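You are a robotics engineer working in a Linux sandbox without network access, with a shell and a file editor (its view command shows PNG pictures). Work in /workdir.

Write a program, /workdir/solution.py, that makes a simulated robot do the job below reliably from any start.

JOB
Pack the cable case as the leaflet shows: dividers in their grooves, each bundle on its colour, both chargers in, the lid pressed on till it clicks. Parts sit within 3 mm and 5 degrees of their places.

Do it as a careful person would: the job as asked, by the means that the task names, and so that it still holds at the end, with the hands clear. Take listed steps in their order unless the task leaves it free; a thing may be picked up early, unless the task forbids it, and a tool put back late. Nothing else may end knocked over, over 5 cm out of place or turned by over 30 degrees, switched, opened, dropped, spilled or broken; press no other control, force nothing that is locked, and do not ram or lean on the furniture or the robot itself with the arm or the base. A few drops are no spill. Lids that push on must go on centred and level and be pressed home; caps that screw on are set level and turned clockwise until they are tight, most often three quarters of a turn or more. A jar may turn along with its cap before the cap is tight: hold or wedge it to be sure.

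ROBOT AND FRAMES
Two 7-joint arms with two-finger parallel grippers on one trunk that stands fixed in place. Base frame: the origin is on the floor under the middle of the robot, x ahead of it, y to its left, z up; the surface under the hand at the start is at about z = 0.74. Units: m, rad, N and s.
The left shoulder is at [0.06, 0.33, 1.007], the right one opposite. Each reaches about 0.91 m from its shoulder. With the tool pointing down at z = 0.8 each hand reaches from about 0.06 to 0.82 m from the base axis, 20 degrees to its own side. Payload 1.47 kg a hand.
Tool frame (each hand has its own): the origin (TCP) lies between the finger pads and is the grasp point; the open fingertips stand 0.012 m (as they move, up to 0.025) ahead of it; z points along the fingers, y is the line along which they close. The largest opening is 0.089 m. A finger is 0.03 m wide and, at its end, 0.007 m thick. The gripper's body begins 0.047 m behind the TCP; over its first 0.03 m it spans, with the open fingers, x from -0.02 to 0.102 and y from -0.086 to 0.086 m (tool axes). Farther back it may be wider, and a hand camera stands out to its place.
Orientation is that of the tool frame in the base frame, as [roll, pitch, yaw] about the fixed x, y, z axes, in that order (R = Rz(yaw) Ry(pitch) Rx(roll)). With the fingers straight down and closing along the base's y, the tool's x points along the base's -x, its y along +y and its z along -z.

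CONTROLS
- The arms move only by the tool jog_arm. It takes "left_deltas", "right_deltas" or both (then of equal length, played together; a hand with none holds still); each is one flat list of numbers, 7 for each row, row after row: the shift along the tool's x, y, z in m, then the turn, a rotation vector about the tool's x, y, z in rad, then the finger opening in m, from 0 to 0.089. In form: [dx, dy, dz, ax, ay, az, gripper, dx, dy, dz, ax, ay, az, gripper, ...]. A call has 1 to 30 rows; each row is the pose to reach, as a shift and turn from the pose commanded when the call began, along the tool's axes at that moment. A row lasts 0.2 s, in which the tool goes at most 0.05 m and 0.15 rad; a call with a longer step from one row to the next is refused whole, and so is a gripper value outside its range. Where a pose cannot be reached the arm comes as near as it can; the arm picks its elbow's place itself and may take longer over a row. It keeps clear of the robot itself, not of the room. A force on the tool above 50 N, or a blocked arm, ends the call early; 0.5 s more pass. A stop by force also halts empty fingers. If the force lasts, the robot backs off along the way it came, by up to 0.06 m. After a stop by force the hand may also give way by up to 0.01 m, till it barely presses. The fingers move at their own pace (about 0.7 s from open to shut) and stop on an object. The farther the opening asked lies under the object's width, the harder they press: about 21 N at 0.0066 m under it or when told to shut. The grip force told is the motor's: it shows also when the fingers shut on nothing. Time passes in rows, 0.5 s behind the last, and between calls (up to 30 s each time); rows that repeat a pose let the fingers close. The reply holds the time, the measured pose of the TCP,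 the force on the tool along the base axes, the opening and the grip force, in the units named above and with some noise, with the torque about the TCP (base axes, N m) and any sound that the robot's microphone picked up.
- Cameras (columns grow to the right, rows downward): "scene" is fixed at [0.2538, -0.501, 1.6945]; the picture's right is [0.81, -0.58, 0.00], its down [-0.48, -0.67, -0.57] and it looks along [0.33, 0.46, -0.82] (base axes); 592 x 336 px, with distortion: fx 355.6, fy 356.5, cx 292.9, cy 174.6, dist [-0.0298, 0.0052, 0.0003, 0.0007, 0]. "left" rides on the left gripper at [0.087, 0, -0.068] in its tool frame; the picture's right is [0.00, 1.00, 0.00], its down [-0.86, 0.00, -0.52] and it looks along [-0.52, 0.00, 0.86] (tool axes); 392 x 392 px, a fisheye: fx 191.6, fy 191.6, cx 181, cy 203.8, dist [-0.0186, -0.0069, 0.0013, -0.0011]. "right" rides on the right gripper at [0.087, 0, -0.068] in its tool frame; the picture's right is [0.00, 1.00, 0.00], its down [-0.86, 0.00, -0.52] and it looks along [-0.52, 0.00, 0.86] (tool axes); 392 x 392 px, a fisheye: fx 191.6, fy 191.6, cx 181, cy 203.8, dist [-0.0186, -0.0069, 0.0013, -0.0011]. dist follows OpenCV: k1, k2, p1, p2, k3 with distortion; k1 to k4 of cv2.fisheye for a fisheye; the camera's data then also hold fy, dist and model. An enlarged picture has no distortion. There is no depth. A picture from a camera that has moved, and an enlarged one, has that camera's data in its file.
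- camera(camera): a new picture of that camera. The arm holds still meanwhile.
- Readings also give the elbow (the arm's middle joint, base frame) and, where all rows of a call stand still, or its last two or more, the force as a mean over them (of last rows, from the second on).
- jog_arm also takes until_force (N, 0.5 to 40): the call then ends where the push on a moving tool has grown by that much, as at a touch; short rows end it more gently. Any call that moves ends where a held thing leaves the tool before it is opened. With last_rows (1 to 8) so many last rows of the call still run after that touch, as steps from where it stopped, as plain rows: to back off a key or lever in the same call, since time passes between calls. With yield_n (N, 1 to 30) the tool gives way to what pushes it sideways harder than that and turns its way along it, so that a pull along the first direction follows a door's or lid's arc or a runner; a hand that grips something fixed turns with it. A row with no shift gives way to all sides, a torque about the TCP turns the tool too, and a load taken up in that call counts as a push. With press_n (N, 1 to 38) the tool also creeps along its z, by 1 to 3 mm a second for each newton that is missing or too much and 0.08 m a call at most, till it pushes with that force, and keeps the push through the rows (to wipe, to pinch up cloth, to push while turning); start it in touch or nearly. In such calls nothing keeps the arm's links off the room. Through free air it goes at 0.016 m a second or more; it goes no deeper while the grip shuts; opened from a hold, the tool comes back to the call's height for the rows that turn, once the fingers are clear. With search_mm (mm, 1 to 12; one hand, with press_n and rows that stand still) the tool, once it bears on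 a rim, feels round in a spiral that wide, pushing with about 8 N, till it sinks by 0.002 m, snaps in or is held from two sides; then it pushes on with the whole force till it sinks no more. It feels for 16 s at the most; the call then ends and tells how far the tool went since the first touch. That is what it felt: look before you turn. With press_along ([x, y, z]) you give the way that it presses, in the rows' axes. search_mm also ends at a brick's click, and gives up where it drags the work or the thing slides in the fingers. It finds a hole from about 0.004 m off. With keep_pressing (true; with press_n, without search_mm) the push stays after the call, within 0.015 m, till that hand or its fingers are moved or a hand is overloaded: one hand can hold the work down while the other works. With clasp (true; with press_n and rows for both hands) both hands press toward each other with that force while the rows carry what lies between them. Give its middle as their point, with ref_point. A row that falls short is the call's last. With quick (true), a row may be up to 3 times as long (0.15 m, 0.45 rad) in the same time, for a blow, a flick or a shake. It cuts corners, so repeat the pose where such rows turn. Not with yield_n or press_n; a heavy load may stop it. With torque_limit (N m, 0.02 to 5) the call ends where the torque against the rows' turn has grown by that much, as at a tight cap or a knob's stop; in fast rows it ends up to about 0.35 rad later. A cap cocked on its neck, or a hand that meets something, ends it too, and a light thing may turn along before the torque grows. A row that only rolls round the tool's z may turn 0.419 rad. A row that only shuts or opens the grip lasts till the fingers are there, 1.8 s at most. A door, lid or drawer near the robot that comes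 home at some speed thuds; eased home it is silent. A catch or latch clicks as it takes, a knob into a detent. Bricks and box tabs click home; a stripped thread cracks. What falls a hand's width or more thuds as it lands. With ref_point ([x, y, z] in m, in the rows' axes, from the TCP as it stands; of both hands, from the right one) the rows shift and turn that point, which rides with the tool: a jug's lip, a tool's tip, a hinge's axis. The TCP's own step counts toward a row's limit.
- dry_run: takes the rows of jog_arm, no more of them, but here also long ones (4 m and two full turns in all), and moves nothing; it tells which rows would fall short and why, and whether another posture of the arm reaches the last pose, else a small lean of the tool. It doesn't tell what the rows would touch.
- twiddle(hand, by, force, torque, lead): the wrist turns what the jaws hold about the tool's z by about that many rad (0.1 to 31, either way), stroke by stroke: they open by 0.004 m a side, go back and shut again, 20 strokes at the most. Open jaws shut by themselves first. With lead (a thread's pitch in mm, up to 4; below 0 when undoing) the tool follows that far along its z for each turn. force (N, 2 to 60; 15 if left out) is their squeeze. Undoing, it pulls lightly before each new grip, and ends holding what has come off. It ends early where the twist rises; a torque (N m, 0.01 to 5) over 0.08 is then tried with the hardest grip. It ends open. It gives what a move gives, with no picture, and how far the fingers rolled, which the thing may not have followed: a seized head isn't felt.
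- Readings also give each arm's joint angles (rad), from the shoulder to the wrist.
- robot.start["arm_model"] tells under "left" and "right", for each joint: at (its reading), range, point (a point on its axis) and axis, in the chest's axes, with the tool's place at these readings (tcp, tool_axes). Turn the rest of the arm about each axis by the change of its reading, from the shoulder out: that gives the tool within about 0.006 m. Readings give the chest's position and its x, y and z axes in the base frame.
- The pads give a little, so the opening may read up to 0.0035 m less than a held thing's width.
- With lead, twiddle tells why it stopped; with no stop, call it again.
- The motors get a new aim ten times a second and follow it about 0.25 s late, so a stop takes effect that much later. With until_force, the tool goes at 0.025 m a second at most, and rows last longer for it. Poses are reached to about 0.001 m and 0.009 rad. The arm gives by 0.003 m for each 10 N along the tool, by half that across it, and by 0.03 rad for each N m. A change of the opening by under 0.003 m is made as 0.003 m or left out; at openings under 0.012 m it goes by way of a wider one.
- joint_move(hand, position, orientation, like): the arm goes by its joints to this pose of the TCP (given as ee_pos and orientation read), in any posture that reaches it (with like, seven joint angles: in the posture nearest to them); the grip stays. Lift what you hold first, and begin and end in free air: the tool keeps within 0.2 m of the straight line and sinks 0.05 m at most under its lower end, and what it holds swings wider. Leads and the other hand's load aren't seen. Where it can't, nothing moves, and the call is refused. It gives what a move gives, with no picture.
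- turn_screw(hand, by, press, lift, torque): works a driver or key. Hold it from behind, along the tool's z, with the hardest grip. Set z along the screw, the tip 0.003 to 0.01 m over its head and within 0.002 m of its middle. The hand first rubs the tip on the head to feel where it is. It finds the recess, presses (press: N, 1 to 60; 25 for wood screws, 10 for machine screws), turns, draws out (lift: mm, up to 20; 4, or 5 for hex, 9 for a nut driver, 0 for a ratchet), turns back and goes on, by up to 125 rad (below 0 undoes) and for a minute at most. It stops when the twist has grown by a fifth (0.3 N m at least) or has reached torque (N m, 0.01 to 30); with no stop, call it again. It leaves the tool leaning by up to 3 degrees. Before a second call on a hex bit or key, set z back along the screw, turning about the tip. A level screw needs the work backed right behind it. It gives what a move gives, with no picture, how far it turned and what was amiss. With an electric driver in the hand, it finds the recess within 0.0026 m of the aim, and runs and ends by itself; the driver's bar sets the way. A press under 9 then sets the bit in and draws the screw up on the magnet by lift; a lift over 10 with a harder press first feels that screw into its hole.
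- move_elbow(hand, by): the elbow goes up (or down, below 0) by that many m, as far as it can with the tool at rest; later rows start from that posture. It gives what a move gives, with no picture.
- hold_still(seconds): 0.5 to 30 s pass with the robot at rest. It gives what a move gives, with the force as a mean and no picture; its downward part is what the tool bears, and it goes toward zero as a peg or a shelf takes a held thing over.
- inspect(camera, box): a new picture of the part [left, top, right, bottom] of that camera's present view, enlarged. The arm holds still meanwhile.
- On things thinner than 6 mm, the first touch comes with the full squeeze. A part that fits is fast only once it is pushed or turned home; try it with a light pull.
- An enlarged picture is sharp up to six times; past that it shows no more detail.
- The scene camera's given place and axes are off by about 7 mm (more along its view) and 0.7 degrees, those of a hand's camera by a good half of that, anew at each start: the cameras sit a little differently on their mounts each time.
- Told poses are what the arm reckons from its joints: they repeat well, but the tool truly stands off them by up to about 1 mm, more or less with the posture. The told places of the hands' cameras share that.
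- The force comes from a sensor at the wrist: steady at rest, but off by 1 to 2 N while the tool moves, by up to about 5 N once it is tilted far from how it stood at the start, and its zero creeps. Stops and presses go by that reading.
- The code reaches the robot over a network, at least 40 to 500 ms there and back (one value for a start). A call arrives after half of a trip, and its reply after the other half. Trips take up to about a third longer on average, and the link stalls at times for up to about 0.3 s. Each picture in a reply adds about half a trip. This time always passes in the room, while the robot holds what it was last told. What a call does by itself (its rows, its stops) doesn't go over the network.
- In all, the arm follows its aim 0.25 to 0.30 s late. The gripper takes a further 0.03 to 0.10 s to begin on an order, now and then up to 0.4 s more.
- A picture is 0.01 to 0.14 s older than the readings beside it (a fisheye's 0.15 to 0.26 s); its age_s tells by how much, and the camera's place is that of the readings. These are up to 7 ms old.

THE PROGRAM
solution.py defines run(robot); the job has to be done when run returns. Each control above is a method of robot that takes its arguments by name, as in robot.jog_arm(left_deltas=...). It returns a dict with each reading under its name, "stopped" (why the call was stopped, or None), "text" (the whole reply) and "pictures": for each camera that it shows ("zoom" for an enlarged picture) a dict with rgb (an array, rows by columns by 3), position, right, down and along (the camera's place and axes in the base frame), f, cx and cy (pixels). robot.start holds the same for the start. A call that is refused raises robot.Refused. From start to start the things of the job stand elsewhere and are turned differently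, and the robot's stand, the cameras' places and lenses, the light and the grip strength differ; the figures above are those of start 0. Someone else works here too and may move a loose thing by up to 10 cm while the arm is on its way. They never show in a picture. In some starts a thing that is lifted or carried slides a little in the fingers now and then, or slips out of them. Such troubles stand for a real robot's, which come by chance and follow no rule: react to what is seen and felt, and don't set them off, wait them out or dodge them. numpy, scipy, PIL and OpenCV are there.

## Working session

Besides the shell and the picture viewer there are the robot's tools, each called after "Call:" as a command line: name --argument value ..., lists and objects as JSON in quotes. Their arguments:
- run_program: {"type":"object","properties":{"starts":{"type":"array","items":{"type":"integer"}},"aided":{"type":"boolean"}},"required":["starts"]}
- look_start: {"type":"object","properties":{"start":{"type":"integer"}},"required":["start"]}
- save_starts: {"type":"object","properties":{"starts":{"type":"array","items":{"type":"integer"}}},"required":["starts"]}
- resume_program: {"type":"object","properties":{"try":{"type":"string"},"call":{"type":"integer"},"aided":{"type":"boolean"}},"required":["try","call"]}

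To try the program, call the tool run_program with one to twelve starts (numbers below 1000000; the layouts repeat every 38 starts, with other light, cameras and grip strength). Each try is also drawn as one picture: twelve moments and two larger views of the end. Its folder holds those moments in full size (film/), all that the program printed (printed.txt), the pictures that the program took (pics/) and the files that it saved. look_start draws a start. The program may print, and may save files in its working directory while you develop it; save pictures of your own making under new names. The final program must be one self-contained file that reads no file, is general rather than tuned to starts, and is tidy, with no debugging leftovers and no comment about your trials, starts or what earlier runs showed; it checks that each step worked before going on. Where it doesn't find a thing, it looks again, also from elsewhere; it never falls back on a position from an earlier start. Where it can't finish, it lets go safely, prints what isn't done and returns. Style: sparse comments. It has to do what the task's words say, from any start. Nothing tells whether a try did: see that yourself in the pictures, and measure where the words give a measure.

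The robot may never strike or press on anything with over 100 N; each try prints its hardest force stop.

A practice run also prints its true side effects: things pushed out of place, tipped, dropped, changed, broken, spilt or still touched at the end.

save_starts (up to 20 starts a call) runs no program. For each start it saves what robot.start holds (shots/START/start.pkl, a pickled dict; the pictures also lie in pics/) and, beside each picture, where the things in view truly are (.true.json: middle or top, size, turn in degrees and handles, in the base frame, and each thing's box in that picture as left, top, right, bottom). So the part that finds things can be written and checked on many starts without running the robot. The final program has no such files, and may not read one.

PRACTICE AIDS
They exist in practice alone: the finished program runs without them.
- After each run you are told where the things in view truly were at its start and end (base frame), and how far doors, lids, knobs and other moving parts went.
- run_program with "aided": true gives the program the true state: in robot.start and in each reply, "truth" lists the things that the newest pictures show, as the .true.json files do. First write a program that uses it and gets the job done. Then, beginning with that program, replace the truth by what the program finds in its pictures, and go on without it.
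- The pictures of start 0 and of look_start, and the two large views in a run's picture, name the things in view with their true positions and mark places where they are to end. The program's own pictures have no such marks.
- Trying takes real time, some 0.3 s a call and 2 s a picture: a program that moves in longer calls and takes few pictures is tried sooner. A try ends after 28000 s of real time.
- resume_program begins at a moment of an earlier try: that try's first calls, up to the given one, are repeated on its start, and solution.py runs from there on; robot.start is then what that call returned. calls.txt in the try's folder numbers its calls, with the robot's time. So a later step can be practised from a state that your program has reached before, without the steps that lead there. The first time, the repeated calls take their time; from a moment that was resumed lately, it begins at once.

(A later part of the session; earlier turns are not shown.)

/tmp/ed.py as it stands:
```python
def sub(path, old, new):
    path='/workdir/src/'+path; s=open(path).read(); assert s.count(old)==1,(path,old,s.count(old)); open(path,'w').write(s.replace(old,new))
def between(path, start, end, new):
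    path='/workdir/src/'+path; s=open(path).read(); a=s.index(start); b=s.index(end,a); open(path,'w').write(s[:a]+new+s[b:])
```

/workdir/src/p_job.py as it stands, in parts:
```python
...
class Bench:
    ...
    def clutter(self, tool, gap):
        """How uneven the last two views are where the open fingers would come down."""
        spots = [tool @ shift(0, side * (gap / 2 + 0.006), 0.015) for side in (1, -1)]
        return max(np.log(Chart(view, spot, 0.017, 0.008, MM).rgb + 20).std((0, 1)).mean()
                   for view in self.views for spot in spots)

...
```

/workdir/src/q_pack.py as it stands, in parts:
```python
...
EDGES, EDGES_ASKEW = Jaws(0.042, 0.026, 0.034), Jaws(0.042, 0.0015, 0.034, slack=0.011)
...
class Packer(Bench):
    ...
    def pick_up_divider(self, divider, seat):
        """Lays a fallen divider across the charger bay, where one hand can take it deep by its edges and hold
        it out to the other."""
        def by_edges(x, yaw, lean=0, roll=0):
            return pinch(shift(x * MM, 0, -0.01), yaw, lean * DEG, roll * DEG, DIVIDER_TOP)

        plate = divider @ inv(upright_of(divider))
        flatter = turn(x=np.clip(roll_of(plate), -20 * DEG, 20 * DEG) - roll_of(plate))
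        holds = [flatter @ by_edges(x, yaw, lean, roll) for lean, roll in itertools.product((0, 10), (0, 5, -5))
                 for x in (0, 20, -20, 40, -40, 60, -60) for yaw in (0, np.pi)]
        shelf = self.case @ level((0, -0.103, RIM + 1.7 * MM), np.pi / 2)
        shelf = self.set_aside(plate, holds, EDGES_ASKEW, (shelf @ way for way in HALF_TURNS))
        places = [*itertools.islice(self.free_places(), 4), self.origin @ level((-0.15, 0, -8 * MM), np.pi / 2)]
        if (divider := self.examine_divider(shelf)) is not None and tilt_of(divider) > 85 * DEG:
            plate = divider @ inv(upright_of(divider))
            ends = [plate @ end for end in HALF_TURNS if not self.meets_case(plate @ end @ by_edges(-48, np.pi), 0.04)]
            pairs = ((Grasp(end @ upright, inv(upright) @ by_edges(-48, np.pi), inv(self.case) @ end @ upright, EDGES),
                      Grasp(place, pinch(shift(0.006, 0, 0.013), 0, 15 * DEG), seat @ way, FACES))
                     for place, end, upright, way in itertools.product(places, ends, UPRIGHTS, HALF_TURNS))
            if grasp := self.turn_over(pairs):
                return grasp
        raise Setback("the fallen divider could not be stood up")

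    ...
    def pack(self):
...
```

View /tmp/a.png

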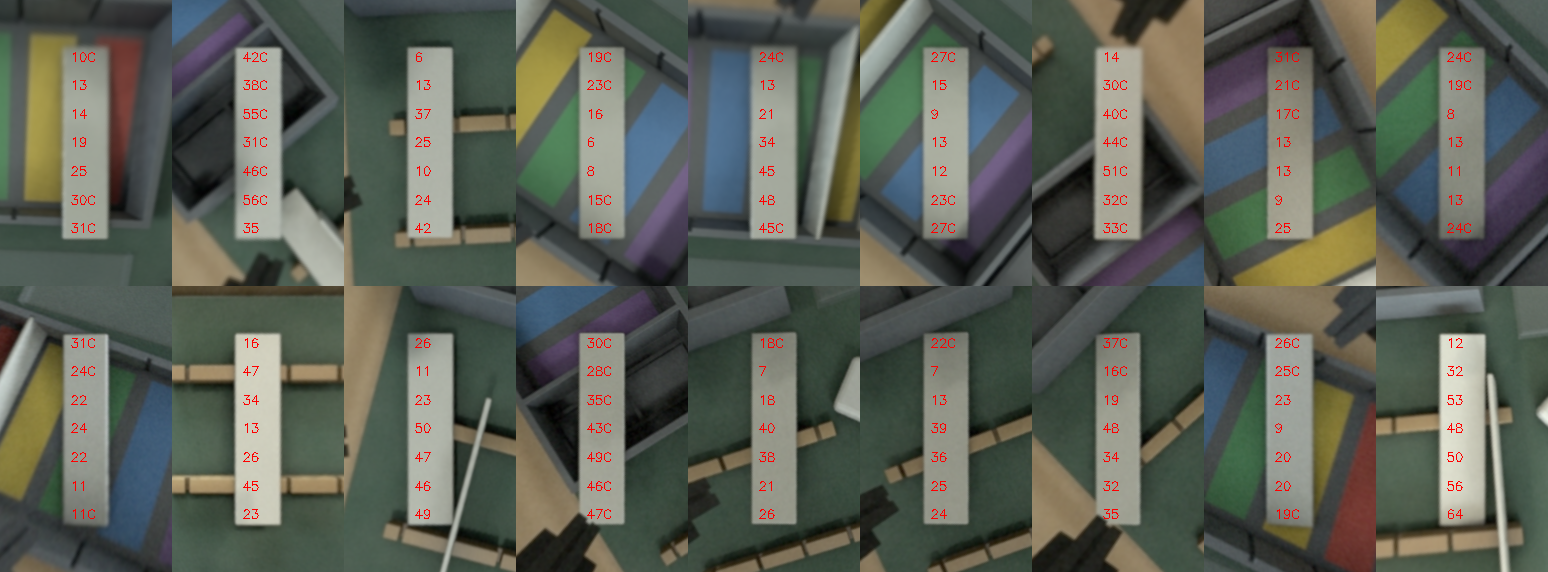

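```bash
cd /workdir; python3 - <<'EOF'
exec(open('/tmp/ed.py').read())
sub('q_pack.py','''        holds = [flatter @ by_edges(x, yaw, lean, roll) for lean, roll in itertools.product((0, 10), (0, 5, -5))
                 for x in (0, 20, -20, 40, -40, 60, -60) for yaw in (0, np.pi)]
''','''        spots = sorted(range(-60, 61, 10), key=lambda x: self.clutter(plate @ by_edges(x, 0), EDGES.gap) + abs(x) / 500)
        holds = [flatter @ by_edges(*how) for how in itertools.product(spots, (0, np.pi), (0, 10), (0, 5, -5))]
''')
EOF
cat > dev/x6.py <<'EOF'
def MAIN(job, R):
    plans = {'lower_bundle': ['drop', None, 'slide', 'drop', None, 'drop'], 'lower_charger': ['drop', None, 'drop'], 'fit_lid': ['drop']}
    def fault(stack):
        for k, p in plans.items():
            if k in stack and p and 'set_aside' not in stack and 'turn_over' not in stack: return p.pop(0)
    R.fault = fault
    job.pack()
EOF
sed -i 's/for how in itertools.product(spots, (0, np.pi), (0, 10), (0, 5, -5))\]/for how in itertools.product(spots, (0, np.pi), (0, 10), (0, 5, -5))]/' src/q_pack.py
./build.sh dev/rec.py dev/run.py dev/x6.py
```

```text
1958 solution.py
```

Call:
run_program --starts '[35,9,24]' --aided true

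```text
start 35: the program ran to its end; ended at 3533 s after 2698 calls; force stops 0; side effects: none; picture: runs/042_start35/film.png
truly, at the start (base frame, m): case divider middle [0.51, -0.09, 0.766], turned -90.0 degrees; case divider middle [0.546, -0.09, 0.766], turned -90.0 degrees; case divider middle [0.582, -0.09, 0.766], turned -90.0 degrees; case divider middle [0.618, -0.09, 0.766], turned -90.0 degrees; cable bundle middle [0.716, 0.471, 0.761], turned 3.0 degrees; cable bundle middle [0.654, 0.564, 0.758], turned -38.0 degrees; cable bundle middle [0.519, 0.575, 0.757], turned -149.0 degrees; cable bundle middle [0.563, 0.389, 0.761], turned -6.0 degrees; cable bundle middle [0.716, 0.402, 0.761], turned 0.0 degrees; travel charger middle [0.758, -0.063, 0.759], turned 37.0 degrees; travel charger middle [0.684, -0.145, 0.759], turned 134.0 degrees; case lid middle [0.718, 0.19, 0.762], turned -90.0 degrees; cable case middle [0.545, 0.19, 0.766], turned -90.0 degrees; orange t-shirt middle [0.537, -0.335, 0.767], its own corners (two of the hem, then the upper outer ends) [[0.528, -0.374, 0.746], [0.546, -0.388, 0.745], [0.628, -0.342, 0.746], [0.458, -0.431, 0.745]], the middle of its top edge [0.489, -0.331, 0.745], 25% lying open; laundry basket middle [0.55, -0.342, 0.76], turned -90.0 degrees; green work board middle [0.628, 0.19, 0.75], turned -90.0 degrees
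truly, at the end (base frame, m): case divider middle [0.549, 0.293, 0.767], turned 180.0 degrees; case divider middle [0.549, 0.247, 0.767], turned 180.0 degrees; case divider middle [0.548, 0.155, 0.767], turned 180.0 degrees; case divider middle [0.549, 0.201, 0.767], turned 0.0 degrees; cable bundle middle [0.549, 0.316, 0.765], turned 0.0 degrees; cable bundle middle [0.549, 0.269, 0.765], turned 1.0 degrees; cable bundle middle [0.549, 0.225, 0.765], turned 3.0 degrees; cable bundle middle [0.548, 0.178, 0.765], turned 0.0 degrees; cable bundle middle [0.548, 0.133, 0.765], turned -1.0 degrees; travel charger middle [0.431, 0.153, 0.769], turned -9.0 degrees; travel charger middle [0.517, 0.074, 0.763], turned -91.0 degrees; case lid middle [0.718, 0.19, 0.762], turned -90.0 degrees; orange t-shirt middle [0.537, -0.335, 0.767], its own corners (two of the hem, then the upper outer ends) [[0.528, -0.374, 0.746], [0.546, -0.388, 0.745], [0.628, -0.342, 0.746], [0.458, -0.431, 0.745]], the middle of its top edge [0.489, -0.331, 0.745], 25% lying open; laundry basket middle [0.55, -0.342, 0.76], turned -90.0 degrees; cable case middle [0.548, 0.19, 0.766], turned -90.0 degrees; green work board middle [0.628, 0.19, 0.75], turned -90.0 degrees
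  ## drop 199 at [165. 283.  49.]
lay_bundle: the left arm the held thing left the tool
  # at 200
lay_bundle: the case is out of reach
  # at 245
  ## slide 293 [-2.98 -3.98 -0.3 ]
lay_bundle: the case is out of reach
  # at 296
  ## drop 347 at [158. 277.  49.]
lay_bundle: the left arm the held thing left the tool
  # at 348
lay_bundle: the case is out of reach
  # at 382
  ## drop 422 at [ 24. 234.  49.]
lay_bundle: the left arm the held thing left the tool
  # at 423
lay_bundle: the case is out of reach
  # at 457
lay_bundle: the case is out of reach
  # at 497
lay_bundle: the case is out of reach
  # at 537
lay_bundle: the case is out of reach
  # at 577
  ## drop 966 at [-154.   -2.   60.]
seat_charger: the left arm the held thing left the tool
  # at 967
seat_charger: no charger was found
  # at 1109
seat_charger: no charger was found
  # at 1231
seat_charger: no charger was found
  # at 1343
seat_charger: it is no longer where it was
  # at 1368
seat_charger: no charger was found
  # at 1490
seat_charger: no charger was found
  # at 1602
seat_charger: no charger was found
  # at 1718
seat_charger: no charger was found
  # at 1834
seat_charger: no charger was found
  # at 1958
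seat_charger: no charger was found
  # at 2074
seat_charger: no charger was found
  # at 2196
seat_charger: no charger was found
  # at 2320
seat_charger: no charger was found
  # at 2444
seat_charger: no charger was found
  # at 2568
seat_charger: no charger was found
  # at 2692
Not done: the chargers, the lid (no charger was found).
probes 1111111111
10:

start 9: the program ran to its end; ended at 2156 s after 1673 calls; force stops 0; side effects: none; picture: runs/042_start9/film.png
truly, at the start (base frame, m): case divider middle [0.51, -0.29, 0.766], turned -90.0 degrees; case divider middle [0.546, -0.29, 0.766], turned -90.0 degrees; case divider middle [0.582, -0.29, 0.766], turned -90.0 degrees; case divider middle [0.618, -0.29, 0.766], turned -90.0 degrees; cable bundle middle [0.716, 0.271, 0.761], turned 3.0 degrees; cable bundle middle [0.705, 0.34, 0.761], turned -2.0 degrees; cable bundle middle [0.521, 0.351, 0.761], turned 132.0 degrees; cable bundle middle [0.513, 0.252, 0.761], turned -2.0 degrees; cable bundle middle [0.645, 0.19, 0.761], turned -6.0 degrees; travel charger middle [0.685, -0.206, 0.759], turned -77.0 degrees; travel charger middle [0.691, -0.283, 0.759], turned -132.0 degrees; case lid middle [0.718, -0.01, 0.762], turned -90.0 degrees; cable case middle [0.544, -0.01, 0.766], turned -90.0 degrees; orange t-shirt middle [0.537, -0.535, 0.767], its own corners (two of the hem, then the upper outer ends) [[0.528, -0.574, 0.746], [0.546, -0.588, 0.745], [0.628, -0.542, 0.746], [0.458, -0.631, 0.745]], the middle of its top edge [0.488, -0.531, 0.745], 25% lying open; laundry basket middle [0.55, -0.542, 0.76], turned -90.0 degrees; green work board middle [0.628, -0.01, 0.75], turned -90.0 degrees
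truly, at the end (base frame, m): case divider middle [0.555, 0.122, 0.767], turned 178.0 degrees; case divider middle [0.554, 0.076, 0.767], turned 178.0 degrees; case divider middle [0.552, 0.03, 0.767], turned 178.0 degrees; case divider middle [0.55, -0.016, 0.767], turned 178.0 degrees; cable bundle middle [0.556, 0.143, 0.765], turned -4.0 degrees; cable bundle middle [0.553, 0.098, 0.765], turned -2.0 degrees; cable bundle middle [0.553, 0.055, 0.765], turned 0.0 degrees; cable bundle middle [0.552, 0.008, 0.765], turned -3.0 degrees; cable bundle middle [0.549, -0.04, 0.765], turned -1.0 degrees; travel charger middle [0.516, -0.096, 0.763], turned 88.0 degrees; travel charger middle [0.58, -0.098, 0.763], turned 88.0 degrees; case lid middle [0.581, 0.004, 0.797], turned -92.0 degrees; orange t-shirt middle [0.537, -0.535, 0.767], its own corners (two of the hem, then the upper outer ends) [[0.528, -0.574, 0.746], [0.546, -0.588, 0.745], [0.628, -0.542, 0.746], [0.458, -0.631, 0.745]], the middle of its top edge [0.488, -0.531, 0.745], 25% lying open; laundry basket middle [0.55, -0.542, 0.76], turned -90.0 degrees; cable case middle [0.552, 0.019, 0.766], turned -92.0 degrees
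  ## drop 187 at [167. 281.  49.]
lay_bundle: the left arm the held thing left the tool
  # at 188
  ## slide 267 [-0.49 -4.02  2.72]
  ## drop 400 at [-33. 357.  49.]
lay_bundle: the left arm the held thing left the tool
  # at 401
  ## drop 493 at [-39. 258.  48.]
lay_bundle: the left arm the held thing left the tool
  # at 494
  ## drop 747 at [ 131. -199.   60.]
seat_charger: the right arm the held thing left the tool
  # at 748
seat_charger: the fingers met something
  # at 777
seat_charger: the grip read 0.0000 m
  # at 810
seat_charger: the fingers met something
  # at 848
seat_charger: the grip read 0.0093 m
  # at 885
  ## drop 961 at [ 144. -291.   60.]
seat_charger: the right arm the held thing left the tool
  # at 962
fit_lid: it is no longer where it was
  # at 1185
  ## drop 1209 at [156. -86.  55.]
fit_lid: the right arm the held thing left the tool
  # at 1210
fit_lid: the fingers met something
  # at 1217
fit_lid: it is no longer where it was
  # at 1263
fit_lid: it lies out of reach
  # at 1302
fit_lid: it is no longer where it was
  # at 1346
fit_lid: it is no longer where it was
  # at 1367
fit_lid: it is no longer where it was
  # at 1413
fit_lid: it is no longer where it was
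  # at 1457
fit_lid: it lies out of reach
  # at 1496
fit_lid: it is no longer where it was
  # at 1540
fit_lid: it is no longer where it was
  # at 1584
fit_lid: it is no longer where it was
  # at 1630
fit_lid: it is no longer where it was
  # at 1649
fit_lid: it lies out of reach
  # at 1667
Not done: the lid (it lies out of reach).
probes 11111111111
12: cha(-1,0,0,-180,t180)!! lid(30,-14,6,0,t4)!!

start 24: the program ran to its end; ended at 1228 s after 901 calls; force stops 0; side effects: none; picture: runs/042_start24/film.png
truly, at the start (base frame, m): case divider middle [0.56, -0.24, 0.766], turned -90.0 degrees; case divider middle [0.596, -0.24, 0.766], turned -90.0 degrees; case divider middle [0.632, -0.24, 0.766], turned -90.0 degrees; case divider middle [0.668, -0.24, 0.766], turned -90.0 degrees; cable bundle middle [0.745, 0.309, 0.761], turned -168.0 degrees; cable bundle middle [0.755, 0.39, 0.761], turned -2.0 degrees; cable bundle middle [0.583, 0.417, 0.757], turned 82.0 degrees; cable bundle middle [0.562, 0.315, 0.761], turned 1.0 degrees; cable bundle middle [0.766, 0.252, 0.761], turned 0.0 degrees; travel charger middle [0.783, -0.214, 0.759], turned -157.0 degrees; travel charger middle [0.713, -0.217, 0.759], turned 7.0 degrees; case lid middle [0.768, 0.04, 0.762], turned -90.0 degrees; cable case middle [0.595, 0.04, 0.766], turned -90.0 degrees; green work board middle [0.678, 0.04, 0.75], turned -90.0 degrees; orange t-shirt middle [0.587, -0.485, 0.767], its own corners (two of the hem, then the upper outer ends) [[0.578, -0.524, 0.746], [0.596, -0.538, 0.745], [0.678, -0.492, 0.746], [0.508, -0.581, 0.745]], the middle of its top edge [0.538, -0.481, 0.745], 25% lying open; laundry basket middle [0.6, -0.492, 0.76],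 turned -90.0 degrees
truly, at the end (base frame, m): case divider middle [0.599, 0.097, 0.767], turned 180.0 degrees; case divider middle [0.599, 0.051, 0.767], turned 180.0 degrees; case divider middle [0.599, 0.005, 0.767], turned 180.0 degrees; case divider middle [0.599, 0.143, 0.767], turned 180.0 degrees; cable bundle middle [0.517, 0.136, 0.78], turned -32.0 degrees; cable bundle middle [0.756, 0.39, 0.761], turned -2.0 degrees; cable bundle middle [0.583, 0.416, 0.757], turned 82.0 degrees; cable bundle middle [0.562, 0.315, 0.761], turned 1.0 degrees; cable bundle middle [0.766, 0.252, 0.761], turned 0.0 degrees; travel charger middle [0.783, -0.214, 0.759], turned -157.0 degrees; travel charger middle [0.713, -0.217, 0.759], turned 7.0 degrees; case lid middle [0.768, 0.04, 0.762], turned -90.0 degrees; orange t-shirt middle [0.587, -0.485, 0.767], its own corners (two of the hem, then the upper outer ends) [[0.578, -0.524, 0.746], [0.596, -0.538, 0.745], [0.678, -0.492, 0.746], [0.508, -0.581, 0.745]], the middle of its top edge [0.538, -0.481, 0.745], 25% lying open; laundry basket middle [0.6, -0.492, 0.76], turned -90.0 degrees
  ## drop 214 at [-153.   -2.   50.]
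lay_bundle: the left arm the held thing left the tool
  # at 215
lay_bundle: the red bundle was not found
  # at 286
lay_bundle: the red bundle was not found
  # at 359
lay_bundle: the red bundle was not found
  # at 432
lay_bundle: the red bundle was not found
  # at 505
lay_bundle: it lies out of reach
  # at 544
lay_bundle: it is no longer where it was
  # at 584
lay_bundle: it is no longer where it was
  # at 624
lay_bundle: it is no longer where it was
  # at 664
lay_bundle: it lies out of reach
  # at 701
lay_bundle: it is no longer where it was
  # at 741
lay_bundle: it is no longer where it was
  # at 781
lay_bundle: it lies out of reach
  # at 818
lay_bundle: it is no longer where it was
  # at 858
lay_bundle: it lies out of reach
  # at 895
Not done: the bundles, the chargers, the lid (it lies out of reach).
probes 1111
1: lid(0,0,-29,0,t0)!!
```

```bash
cd /workdir; ls; wc -l src/*; ls runs 2>/dev/null | tail -5; cat build.sh
```

```text
build.sh
dev
lay.py
lay2.py
pics
runs
shots
solution.py
src
start0
  401 src/a_core.py
   97 src/b_case.py
  112 src/c_divider.py
  110 src/d_bundle.py
   49 src/e_charger.py
   30 src/f_lid.py
  236 src/m_arm.py
  399 src/p_job.py
  408 src/q_pack.py
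    4 src/z_run.py
 1846 total
041_start22
041_start7
042_start24
042_start35
042_start9
#!/bin/bash
cd /workdir; cat src/*.py "$@" > solution.py; python3 -c "import ast;ast.parse(open('solution.py').read())"; wc -l solution.py
```

```bash
cd /workdir; cat src/m_arm.py src/p_job.py
```

```text
# The arms.

SCATTER = np.array([0.7 * MM] * 3 + [0.0055] * 3)
HAND_HULL = np.vstack([
    corners((-0.015, -0.035, 0.0), (0.015, 0.035, 0.02)),
    corners((-0.02, -0.086, -0.077), (0.04, 0.086, -0.047)),
    corners((0.04, -0.035, -0.09), (0.11, 0.035, -0.047)),
    corners((-0.06, -0.06, -0.27), (0.06, 0.06, -0.15)),
])


def eased(rows):
    """The parts of a way that sets out and ends gently, at no more than 1 / rows a row."""
    even = np.linspace(0, 1, int(1.35 * rows) + 2)[1:]
    return even - 0.3 * np.sin(2 * np.pi * even) / (2 * np.pi)


class Arm:
    def __init__(self, robot, side, has_room):
        self.robot, self.side, self.has_room = robot, side, has_room
        start, model = robot.start, robot.start["arm_model"][side]
        chest = frame(start["chest position"], start["chest axes"])
        self.model_angles, self.limits = np.array(model["at"]), np.array(model["range"])
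        self.model_points = apply(chest, model["point"])
        self.model_axes = np.array([chest[:3, :3] @ axis / norm(axis) for axis in model["axis"]])
        self.model_tool = chest @ frame(model["tcp"], model["tool_axes"])
        self.shoulder, self.wrist = self.model_points[0], apply(inv(self.model_tool), self.model_points[4])
        self.note(start)
        self.aim, self.gap = self.tool, min(self.opening, 0.089)
        self.picture = start["pictures"][side]
        camera = frame(self.picture["position"], [self.picture[axis] for axis in ("right", "down", "along")])
        self.mount = self.told_mount = inv(self.tool) @ camera
        self.height = TABLE + 8 * MM
        self.home = shift(self.shoulder[0] + 0.27, self.shoulder[1], TABLE + 0.24) @ hand(0)
        self.other_home = place_of(self.home)[:2] * (1, -1)

    def note(self, reply):
        self.reply = reply
        self.tool = shift(*reply[self.side + "_ee_pos"])
        self.tool[:3, :3] = Rotation.from_euler("xyz", reply[self.side + "_orientation"]).as_matrix()
        self.opening, self.squeeze = reply[self.side + "_opening"], reply[self.side + "_grip_force"]
        self.angles, self.support = np.array(reply[self.side + "_joint angles"]), reply[self.side + "_force"][2]

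    def bearing(self, pose):
        x, y, _ = place_of(pose) - self.shoulder
        return np.arctan2(y, x)

    def links(self, angles):
        """The tool's pose at these joint angles, a point on each joint's axis and the axes."""
        moved, points, axes = np.eye(4), [], []
        for point, axis, angle in zip(self.model_points, self.model_axes, angles - self.model_angles):
            points.append(apply(moved, point))
            axes.append(moved[:3, :3] @ axis)
            moved = moved @ shift(*point) @ turn(*axis * angle) @ shift(*-point)
        return moved @ self.model_tool, np.array(points), np.array(axes)

    def is_clear(self, angles):
        tool, points, axes = self.links(angles)
        hull = np.vstack([apply(tool, HAND_HULL), points[3] + np.outer((-0.135, 0.135), axes[3])])
        return self.has_room(hull) and norm(hull[:, :2] - self.other_home, axis=1).min() > 0.11

    def posture(self, pose):
        """Joint angles, with the elbow up, that reach a pose with room to spare, or None."""
        sense, bearing = np.sign(self.model_axes[0, 2]), self.bearing(pose)
        twist = wrap(heading(pose) - bearing)
        angles, free = np.array([sense * bearing, 0.5, 0, 1.6, 0, 1.0, -sense * twist]), [0, 1, 3, 4, 5, 6]
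        for _ in range(25):
            tool, points, axes = self.links(angles)
            spin = cv2.Rodrigues(pose[:3, :3] @ tool[:3, :3].T)[0][:, 0]
            error = np.r_[place_of(pose) - place_of(tool), 0.3 * spin]
            if norm(error) < 1e-4:
                angles[6] = wrap(angles[6])
                roomy = ((angles > self.limits[:, 0] + 0.08) & (angles < self.limits[:, 1] - 0.08)).all()
                return angles if roomy and 0.55 < angles[3] < 3.0 and self.is_clear(angles) else None
            slopes = np.r_[np.cross(axes, place_of(tool) - points).T, 0.3 * axes.T][:, free]
            change = np.linalg.solve(slopes.T @ slopes + 1e-4 * np.eye(6), slopes.T @ error)
            angles[free] += change / max(1, np.abs(change).max() / 0.4)
        return None

    def reaches(self, *poses, spare=0.0):
        """Whether the arm can come down to each of the poses from its travelling height."""
        for pose in poses:
            pose = shift(spare * np.cos(self.bearing(pose)), spare * np.sin(self.bearing(pose))) @ pose
            low = self.posture(pose)
            high = None if low is None else self.posture(aloft(pose))
            if high is None or max(np.abs(high - low)[[0, 1, 3, 5]].max(), abs((high - low)[[4, 6]].sum())) > 1.0:
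                return False
        return True

    def follow(self, poses, **options):
        """Plays poses as rows. Returns whether the arm got through without a stop."""
        for first in range(0, len(poses), 21):
            part = poses[first:first + 21]
            rows = [np.r_[change_of(inv(self.aim) @ pose), self.gap] for pose in part]
            self.note(self.robot.jog_arm(**{self.side + "_deltas": np.ravel(rows).tolist()}, **options))
            if self.reply["stopped"]:
                line = [between(a, b, k / 8) for a, b in zip([self.aim, *part], part) for k in range(9)]
                self.aim = min(line, key=lambda pose: distance(pose, self.tool))
                if "row's line" not in self.reply["stopped"]:
                    self.settle()
                return False
            self.aim = part[-1]
            if not options and distance(self.aim, self.tool) > 6 * MM:
                self.settle()
                return False
        return True

    def settle(self):
        """Comes to rest after a stop, and goes on from where the tool is."""
        self.note({**self.robot.hold_still(seconds=1), "stopped": self.reply["stopped"], "text": self.reply["text"]})
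        self.aim = self.tool

    def play(self, poses):
        """Plays poses in free air and comes to rest."""
        if not self.follow([*poses, poses[-1]]):
            raise Setback(f"the {self.side} arm {self.reply['stopped'] or 'fell short'}")
        error = change_of(inv(self.aim) @ self.tool)
        self.aim = self.aim @ step(error - np.clip(error, -SCATTER, SCATTER))

    def move(self, *goals, pace=0.04):
        poses = [self.aim]
        for goal in goals:
            start, turning = poses[-1], norm(change_of(inv(poses[-1]) @ goal)[3:])
            poses += [between(start, goal, part) for part in eased(max(distance(start, goal) / pace, turning / 0.13))]
        self.play(poses[1:])

    def glide(self, goal):
        """Goes across, turning about the upright, so that what the hand holds stays level."""
        def wrist(pose):
            return (apply(pose, self.wrist) - self.shoulder)[:2]

        if (angles := self.posture(goal)) is None:
            raise Setback(f"the {self.side} arm has no way there")
        headings = np.unwrap([heading(self.links(part)[0]) for part in np.linspace(self.angles, angles, 16)])
        twist = headings[-1] - headings[0]
        start, end, poses = self.aim, twisted(goal, -twist), []
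        reaches = norm(wrist(start)), norm(wrist(goal))
        turning = abs(twist) + norm(change_of(inv(start) @ end)[3:])
        for part in eased(max(distance(start, goal) / 0.025, turning / 0.12)):
            pose = twisted(between(start, end, part), part * twist)
            reach = norm(wrist(pose))
            excess = 1 - np.clip(reach, min(*reaches, 0.25), max(*reaches, 0.58)) / reach
            poses.append(shift(*-excess * wrist(pose)) @ pose)
        self.play(poses)

    def swing(self, goal):
        """Goes by the joints to a pose in free air, with the elbow up."""
        if (angles := self.posture(goal)) is None:
            raise Setback(f"the {self.side} arm has no way there")
        try:
            self.note(self.robot.joint_move(hand=self.side, position=place_of(goal).tolist(), like=angles.tolist(),
                                            orientation=Rotation.from_matrix(goal[:3, :3]).as_euler("xyz").tolist()))
        except self.robot.Refused:
            return self.glide(goal)
        self.aim = goal
        if self.reply["stopped"] or distance(goal, self.tool) > 4 * MM:
            self.settle()
            raise Setback(f"the {self.side} arm {self.reply['stopped'] or 'fell short'}")

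    def is_near(self, goal):
        return norm((goal - self.aim)[:2, 3]) < 0.02 and norm(change_of(inv(self.aim) @ goal)[3:]) < 0.2

    def carry(self, goal):
        """Takes what the hand holds just high enough to clear the case, across and down."""
        if not self.is_near(goal):
            if self.aim[2, 3] < CARRY - 2 * MM:
                self.move(aloft(self.aim, CARRY), pace=0.02)
            self.glide(aloft(goal, CARRY))
        self.move(goal, pace=0.02)

    def travel(self, goal):
        """Goes up to a safe height, across and down; where the way is not clear it leads through half reach."""
        def drawn_in(pose):
            return shift(*self.shoulder[:2], CRUISE + 0.05) @ turn(z=self.bearing(pose)) @ shift(0.48) @ hand(0)

        if self.is_near(goal):
            return self.move(goal)
        if self.aim[2, 3] < CRUISE - 0.005:
            self.move(aloft(self.aim))
        if (angles := self.posture(aloft(goal))) is not None:
            way = np.linspace(self.angles, angles, 12)[1:-1]
            if not all(self.is_clear(part) and self.links(part)[0][2, 3] > CRUISE - 0.025 for part in way):
                self.swing(drawn_in(self.aim))
                self.swing(drawn_in(goal))
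        self.swing(aloft(goal))
        return self.move(goal)

    def feel(self, goal, force=3.0, pace=1.2 * MM):
        """Goes slowly towards a goal. Returns whether it got there without touching."""
        turning = norm(change_of(inv(self.aim) @ goal)[3:])
        count = int(max(distance(goal, self.aim), 0.07 * turning) / pace) + 1
        free = self.follow([between(self.aim, goal, (k + 1) / count) for k in range(count)], until_force=force)
        if "left the tool" in (self.reply["stopped"] or ""):
            raise Setback("it slipped out of the fingers")
        return free

    def drag(self, goal, force):
        """Bears down on what is under the fingertips and takes it along."""
        self.follow([self.aim] * 4, press_n=force)
        start, goal = self.tool, raised(goal, self.tool[2, 3] - goal[2, 3])
        self.aim = start
        self.follow([between(start, goal, min(k / 8, 1)) for k in range(1, 10)], press_n=force)
        self.aim = self.tool

    def heard_click(self):
        return any(sound in self.reply["text"] for sound in ("snap", "click"))

    def grip(self, gap):
        self.gap = gap
        self.follow([self.aim])

    def rise(self, height, pace=0.015):
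        self.move(raised(self.aim, height), pace=pace)

    def view(self, picture):
        return View(picture, self.tool, self.opening, self.mount)

    def look(self, point=None, radius=0.0):
        """A picture from the hand; with a point, an enlarged one of the ball round it."""
        if point is not None:
            wide = self.view(self.picture)
            middle = wide.project(point)
            half = max(radius / wide.pixel_size(point), 32)
            size = wide.rgb.shape[1::-1]
            box = np.r_[np.maximum(middle - half, 0), np.minimum(middle + half, size)].round().astype(int)
            if half < 130 and (box[2:] - box[:2]).min() > 30:
                return self.view(self.robot.inspect(camera=self.side, box=box.tolist())["pictures"]["zoom"])
        return self.view(self.robot.camera(camera=self.side)["pictures"][self.side])

    def vantage(self, point, away, lean):
        """The tool's pose from which the camera has a point in the free middle of its picture."""
        facing = hand(self.bearing(shift(*point)), lean)
        camera = facing @ self.mount
        return shift(*point - away * camera[:3, :3] @ (0, -0.33, 0.94) - place_of(camera)) @ facing


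# The work place.

LOOKOUTS = np.array([(0.05, -0.275), (-0.08, -0.24), (0.15, -0.22), (0.15, 0), (-0.13, 0), (0.08, 0.31), (-0.06, 0.3),
                     (0.12, 0.42), (-0.21, -0.17), (-0.21, 0.17)])
ROLLS = (0, 4, -4, 8, -8, 12, -12, 17, -17)
HALF_TURNS = (np.eye(4), turn(z=np.pi))


@dataclass
class Jaws:
    """The opening to come with, the readings of a good grip, and by how much the fingers may land early."""

    gap: float
    least: float
    most: float
    slack: float = 0.0

    def hold(self, opening):
        return self.least < opening < self.most


@dataclass
class Grasp:
    """How a thing is taken: hold is the tool's pose in its frame, seat its goal in the case's frame."""

    thing: np.ndarray
    hold: np.ndarray
    seat: np.ndarray
    jaws: Jaws
    arm: Arm = None

    @property
    def tool(self):
        return self.thing @ self.hold

    @property
    def approach(self):
        return backed(self.tool, 0.04)

    @property
    def carried(self):
        return self.arm.tool @ inv(self.hold)


def pinches(spot, yaws, leans, rolls=(0,), width=0.0):
    """Holds at a spot, the best first."""
    pairs = sorted(itertools.product(leans, rolls), key=lambda pair: leans.index(pair[0]) + abs(pair[1]) / 3)
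    return [pinch(spot, yaw, lean * DEG, roll * DEG, width) for lean, roll in pairs for yaw in yaws]


def touches(spot):
    return pinches(spot, np.arange(4) * np.pi / 2, (0, 10, 20, 30))


def first(options):
    return next((option for option in options if option is not None), None)


class Bench:
    """Looking, reaching and gripping at the work place."""

    def __init__(self, robot):
        self.robot = robot
        self.arms = [Arm(robot, side, self.has_room) for side in ("left", "right")]
        self.case = self.origin = self.grasp = self.lost = None
        self.outline, self.cross_walls = case_outline(), CROSS_WALLS
        self.retrying, self.width = False, 0.0
        self.seated, self.blocked, self.views = [], [], []

    def nearest(self, point):
        return sorted(self.arms, key=lambda arm: norm(arm.shoulder - point))

    def use(self, arm):
        """Sends the other arm home."""
        for other in self.arms:
            if other is not arm and distance(other.aim, other.home) > 0.01:
                other.travel(other.home)
        self.case = level((*self.case[:2, 3], arm.height), yaw_of(self.case))

    def has_room(self, points):
        """Whether points are clear of the leaflet and the wall."""
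        if self.origin is None:
            return True
        x, y, z = apply(inv(self.origin), points).T
        return (x < 0.273 + 0.55 * z).all() and (y < 0.54).all()

    def inspect(self, point, away, radius=None, steps=((0, 0, 0),), arm=None):
        """The arm that looked at a point from above, and its view after each of the steps to the side."""
        for arm, lean in itertools.product([arm] if arm else self.nearest(point), (11, 21, 31, 41, 51, 1, -9)):
< truncated lines 328-342 >
...stand in one of the case's walls."""
        finger = np.mgrid[-15:16:5, 0:14:6.5, -14:23:12].reshape(3, -1).T * MM + (0, gap / 2, 0)
        x, y, z = apply(inv(self.case) @ tool, np.vstack([finger, finger * (1, -1, 1)])).T
        in_wall = (np.abs(x) > 0.063) | (np.abs(y[:, None] - self.cross_walls).min(1) < 4 * MM)
        return (in_wall & (np.abs(x) < 0.072) & (np.abs(y) < 0.157) & (z < RIM)).any()

    def beside(self, chart):
        """The cells that lie beside the work place."""
        x, y, _ = np.moveaxis(apply(inv(self.origin), chart.points), -1, 0)
        return (x > 0.268) | (y < -0.388) | (y > 0.535)

    def off_limits(self, chart):
        """The cells beside the work place and those of the case or, after a setback, of a charger seated in it."""
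        if self.retrying and self.is_over_case(chart.pose, 0.045):
            return np.any([self.beside(chart), *(chart.covered_by(apply(self.case, part)) for part in self.seated)], 0)
        return self.beside(chart) | over_case(chart, self.case)

    def survey(self, expected, height, pitch):
        """Yields a chart from one lookout after another; after a setback the first shows the case."""
        lookouts = sorted(LOOKOUTS, key=lambda lookout: norm(lookout - expected))
        for spot in [self.case] * self.retrying + [self.origin @ shift(x, y) for x, y in lookouts]:
            with suppress(OutOfReach):
                arm, (view,) = self.inspect(place_of(spot), 0.27)
                yield Chart(view, raised(spot, arm.height - spot[2, 3] + height), 0.27, 0.28, pitch)

    def stereo(self, point, radius, across=None):
        """Two views of a point from places that lie apart along a direction, by default side by side."""
        outward = turn(z=self.nearest(point)[0].bearing(shift(*point)))
        across = outward[:3, 1] if across is None else across
        steps = np.outer(np.array([0.045, -0.045]) - 0.015 * (across @ outward[:3, 0]), across)
        self.views = self.inspect(point, 0.175, radius, steps)[1]
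        return self.views

    def clutter(self, tool, gap):
        """How uneven the last two views are where the open fingers would come down."""
        spots = [tool @ shift(0, side * (gap / 2 + 0.006), 0.015) for side in (1, -1)]
        return max(np.log(Chart(view, spot, 0.017, 0.008, MM).rgb + 20).std((0, 1)).mean()
                   for view in self.views for spot in spots)

    def free_places(self):
        """Yields poses on the bare table in front of the board."""
        view = self.inspect(apply(self.origin, (-0.15, 0, 0)), 0.27)[1][0]
        for y in (0, 0.06, -0.06, 0.12, -0.12, 0.18, -0.18):
            spot = self.origin @ shift(-0.15, y, TABLE - self.origin[2, 3]) @ turn(z=np.pi / 2)
            chart = Chart(view, spot, 0.08, 0.045, 3 * MM)
            red, green, blue = chart.rgb[chart.seen].T
            if chart.seen.mean() > 0.8 and ((red > green) & (green > 1.15 * blue) & (blue > 0.35 * red)).mean() > 0.99:
                yield from (spot @ turn(z=yaw * DEG) for yaw in (0, 180, 25, -25, 155, -155))

    def find_case(self, arm):
        for x, y in ((0, 0), (-0.05, 0.1), (-0.05, -0.1)):
            if self.grasp:
                arm.rise(0.04)
                view = arm.look()
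            else:
                view = self.inspect(apply(self.origin, (x, y, 0)), 0.29, arm=arm)[1][0]
            rough = spot_case(view, arm.height)
            if rough is not None and (case := fit_case(view, rough, self.outline, 14 * MM)) is not None:
                self.case = case
                return
        raise Setback("the case was not found")

    def hover(self, arm, pose_on_case):
        """Goes to a pose over the case, wherever that now stands, and returns the view from there."""
        for _ in range(4):
            if not arm.reaches(self.case @ pose_on_case):
                raise Setback("the case is out of reach")
            (arm.carry if self.grasp else arm.travel)(self.case @ pose_on_case)
            view = arm.look()
            before, case = self.case, fit_case(view, self.case, self.outline, 7 * MM)
            if case is None:
                self.find_case(arm)
                continue
            self.case = case
            if distance(before, case) < 4 * MM:
                return view
        raise Setback("the case could not be sighted")

    def prepare(self):
        views = [arm.view(arm.picture) for arm in self.arms]
        for arm in self.arms:
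            arm.swing(arm.home)
        looks = itertools.chain(views, (arm.look() for arm in self.arms))
        self.case = first(spot_case(view, self.arms[0].height) for view in looks)
        if self.case is None:
            raise Setback("the case was not found")
        self.origin = self.case
        for arm in self.arms:
            self.persist(self.calibrate, arm)
        self.origin = self.case

    def calibrate(self, arm):
        """Finds the case's height by touch, then the camera's mount from several views of the case."""
        self.use(arm)
        arm.gap, arm.mount = 0.0, arm.told_mount
        outward = np.r_[(place_of(self.case) - arm.shoulder)[:2], 0]
        stations = [level(place_of(self.case) - outward * max(0, 1 - reach / norm(outward)) + (0, 0, 0.15),
                          arm.bearing(self.case)) for reach in (0.62, 0.58, 0.54, 0.5)]
        views = []
        for side, twist in ((0.08, 0), (0, -2), (0, 0), (0, 2), (-0.08, 0)):
            stands = [station @ shift(y=side) @ hand(twist) for station in stations]
            arm.travel(next(filter(arm.reaches, stands), stands[-1]))
            views.append(arm.look())
        for view in views[2:] + views[:2]:
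            if (pose := spot_case(view, arm.height)) is not None:
                break
        else:
            raise Setback("the case was not found")
        self.case = pose = slide_to_edges(view, pose, self.outline, 14 * MM, 0.07, 2 * MM)
        floors = [pinch(pose @ shift(-0.01, LANES[colour], FLOOR)) for colour in (3, 2, 1, 4, 0)]
        floor = next(filter(arm.reaches, floors), floors[-1])
        arm.travel(raised(floor, 0.045))
        if not arm.feel(raised(floor, 0.012), pace=4 * MM) or arm.feel(raised(floor, -0.012)):
            raise Setback("the case's floor was not felt")
        height = apply(arm.tool, (0, 0, finger_length(0) - 0.6 * MM))[2] - FLOOR
        views.append(arm.look())
        arm.rise(0.03)
        spread = (10 * MM, 10 * MM, 0.2 * MM, 0.001, 0.001, 0.03)
        reaches = np.array([9, 7, 5, 3, 2, 1.5, 1, 1]) * MM
        pose, mount, share = fit(views, raised(pose, height - pose[2, 3]), self.outline, spread, reaches,
                                 (5 * MM,) * 3 + (0.008,) * 3)
        if share < 0.6:
            raise Setback("the views of the case disagree")
        arm.mount, arm.height, self.case = arm.mount @ mount, height, level((*pose[:2, 3], height), yaw_of(pose))

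    def suits(self, arm, grasp):
        """Whether an arm can both take a thing and seat it, with a grip that has not just failed."""
        tips = grasp.tool @ shift(z=finger_length(0))
        if any(distance(tips, tried) < 0.011 and abs(tips[:3, 1] @ tried[:3, 1]) > 0.9 for tried in self.blocked):
            return False
        return (arm.reaches(grasp.tool, spare=6 * MM) and arm.reaches(grasp.approach)
                and arm.reaches(self.case @ grasp.seat @ grasp.hold, spare=0.03))

    def plan(self, grasps):
        """The first of the grasps that suits an arm, or None."""
        return first(replace(grasp, arm=arm) for grasp in grasps
                     for arm in self.nearest(place_of(grasp.thing)) if self.suits(arm, grasp))

    def take(self, grasp, sight=None):
        """Takes a thing. sight(arm, pose) gives its pose as seen from just above it, or None."""
        arm, jaws = grasp.arm, grasp.jaws
        self.use(arm)
        self.blocked.append(grasp.tool @ shift(z=finger_length(0)))
        arm.gap = jaws.gap
        for _ in range(3):
            if not arm.reaches(grasp.tool, grasp.approach):
                raise Blocked("it lies out of reach")
            arm.travel(grasp.approach)
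            if (seen := sight(arm, grasp.thing) if sight else grasp.thing) is None:
                raise Blocked("it is no longer where it was")
            grasp.thing = seen
            if distance(arm.aim, grasp.approach) < 5 * MM:
                break
        else:
            raise Blocked("it could not be sighted")
        arm.move(grasp.approach)
        if not arm.feel(grasp.tool, force=4, pace=2.5 * MM):
            early = distance(arm.tool, grasp.tool)
            arm.move(backed(arm.tool, MM))
            if early > jaws.slack:
                arm.move(grasp.approach)
                raise Blocked("the fingers met something")
            grasp.thing = arm.aim @ inv(grasp.hold)
        arm.grip(0.0)
        self.width = arm.opening
        if not jaws.hold(self.width):
            arm.grip(jaws.gap)
            raise Blocked(f"the grip read {self.width:.4f} m")
        self.grasp = grasp
        arm.move(backed(grasp.tool, 0.012), backed(grasp.tool, 0.045), pace=0.012)
        if not jaws.hold(arm.opening):
            raise Blocked("it slipped while it was lifted")
        self.blocked.clear()

    def release(self, gap):
        self.grasp.arm.grip(gap)
        self.grasp = None

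    def put_down(self, place):
        arm, goal = self.grasp.arm, place @ self.grasp.hold
        arm.carry(raised(goal, 0.025))
        arm.feel(raised(goal, -4 * MM), pace=1.5 * MM)
        self.release(self.grasp.jaws.gap)
        arm.move(backed(arm.aim, 0.05), pace=0.015)

    def set_aside(self, thing, holds, jaws, places, sight=None):
        """Moves a thing to one of the places, and returns that."""
        places = list(itertools.islice(places, 6))
        holds = sorted(holds, key=lambda hold: self.meets_case(thing @ hold, jaws.gap))
        grasp = self.plan(Grasp(thing, hold, inv(self.case) @ place, jaws) for hold in holds for place in places)
        if grasp is None:
            raise Setback("it lies out of reach")
        place = self.case @ grasp.seat
        self.take(grasp, sight)
        self.put_down(place)
        return place

    def meeting(self, grasps):
        """A thing's pose in mid-air at which two arms can hold it, each from its own side, or None."""
        def awkwardness(pose):
            return max((pose @ grasp.hold)[:3, 2] @ (-0.3, np.sign(grasp.arm.shoulder[1]), 0.8) for grasp in grasps)

        angles = np.arange(0, 360, 15) * DEG
        poses = [level((0.41, 0, TABLE + 0.15), yaw) @ turn(x=roll) for yaw in angles for roll in angles]
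        return first(pose for pose in sorted(poses, key=awkwardness)[:16] if all(
            grasp.arm.posture(pose @ grasp.hold @ shift(z=-back)) is not None for grasp in grasps for back in (0, 0.1)
        ))

    def turn_over(self, pairs, sight=None):
        """Takes a thing by one grasp of a pair and passes it to the other hand. Returns that hand's grasp, or None."""
        for pair, arms in itertools.product(pairs, itertools.permutations(self.arms)):
            giving, taking = (replace(grasp, arm=arm) for grasp, arm in zip(pair, arms))
            if all(map(self.suits, arms, pair)) and (meeting := self.meeting((giving, taking))) is not None:
                break
        else:
            return None
        giver, taker = arms
        self.take(giving, sight)
        giver.carry(aloft(self.case @ giving.seat @ giving.hold, TABLE + 0.175))
        giver.swing(meeting @ giving.hold)
        taker.gap = taking.jaws.gap + 0.01
        taker.swing(meeting @ taking.hold @ shift(z=-0.1))
        taker.move(meeting @ taking.hold @ shift(z=-0.04))
        if taker.feel(meeting @ taking.hold, force=4, pace=2.5 * MM):
            taker.grip(0.0)
        passed = taker.gap == 0 and taking.jaws.hold(taker.opening)
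        self.grasp, idle = (taking, giving) if passed else (giving, taking)
        idle.arm.grip(idle.jaws.gap)
        idle.arm.move(idle.arm.aim @ shift(z=-0.1), pace=0.015)
        idle.arm.swing(idle.arm.home)
        self.grasp.arm.swing(aloft(taking.tool if passed else self.case @ giving.seat @ giving.hold, TABLE + 0.175))
        if not passed:
            raise Setback("the other hand missed it")
        return taking

    def poke(self, poses, force, gap=0.0, beyond=4 * MM):
        """Brings the tool down on the case to the handiest of the poses. Returns the arm and how far above it rests."""
        def effort(option):
            return norm(change_of(inv(option[0].aim) @ option[1]) * (10, 10, 10, 1, 1, 1))

        options = sorted(itertools.product(self.arms, [self.case @ pose for pose in poses]), key=effort)
        if (option := first(option for option in options if option[0].reaches(option[1]))) is None:
            raise Setback("the case is out of reach")
        arm, goal = option
        self.use(arm)
        arm.gap = gap
        arm.travel(raised(goal, 0.028))
        if arm.feel(raised(goal, 0.005), force, pace=2.5 * MM):
            arm.feel(raised(goal, -beyond - force * 0.4 * MM), force)
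        return arm, arm.tool[2, 3] - goal[2, 3] + 0.6 * MM

    def is_seated(self, top):
        """Presses on a part, to feel whether its top is where it should be."""
        arm, height = self.poke(touches(top), 7)
        arm.rise(0.035)
        note('poke', round(height * 1000, 1))
        return abs(height) < 2 * MM

    def probe(self, arm, stroke, offsets, force=3.0):
        """Tries stroke(offset), a pose above an opening and one in it, until the way is free."""
        for offset in offsets:
            above, inside = stroke(offset)
            arm.move(above, pace=6 * MM)
            if arm.feel(inside, force):
                return offset
        arm.move(above, pace=6 * MM)
        raise Setback("it did not go in")

    def recover(self):
        """Puts what is held back where it came from and raises the hands."""
        if (grasp := self.grasp) and grasp.arm.opening < 1.2 * MM:
            self.lost = grasp.carried
        elif grasp:
            with suppress(Setback):
                self.put_down(grasp.thing)
            grasp.arm.grip(grasp.jaws.gap)
        self.grasp = None
        for arm in self.arms:
            with suppress(Setback):
                arm.move(aloft(arm.aim), pace=0.01)

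    def persist(self, action, *arguments, tries=15):
        self.retrying, self.blocked = False, []
        for remaining in reversed(range(tries)):
            try:
                return action(*arguments)
            except (Setback, self.robot.Refused, ValueError, IndexError, cv2.error) as trouble:
                print(f"{action.__name__}: {trouble}")
                self.recover()
                self.retrying = True
                if not isinstance(trouble, Blocked):
                    self.blocked.clear()
                if not remaining:
                    raise Setback(str(trouble)) from trouble
```

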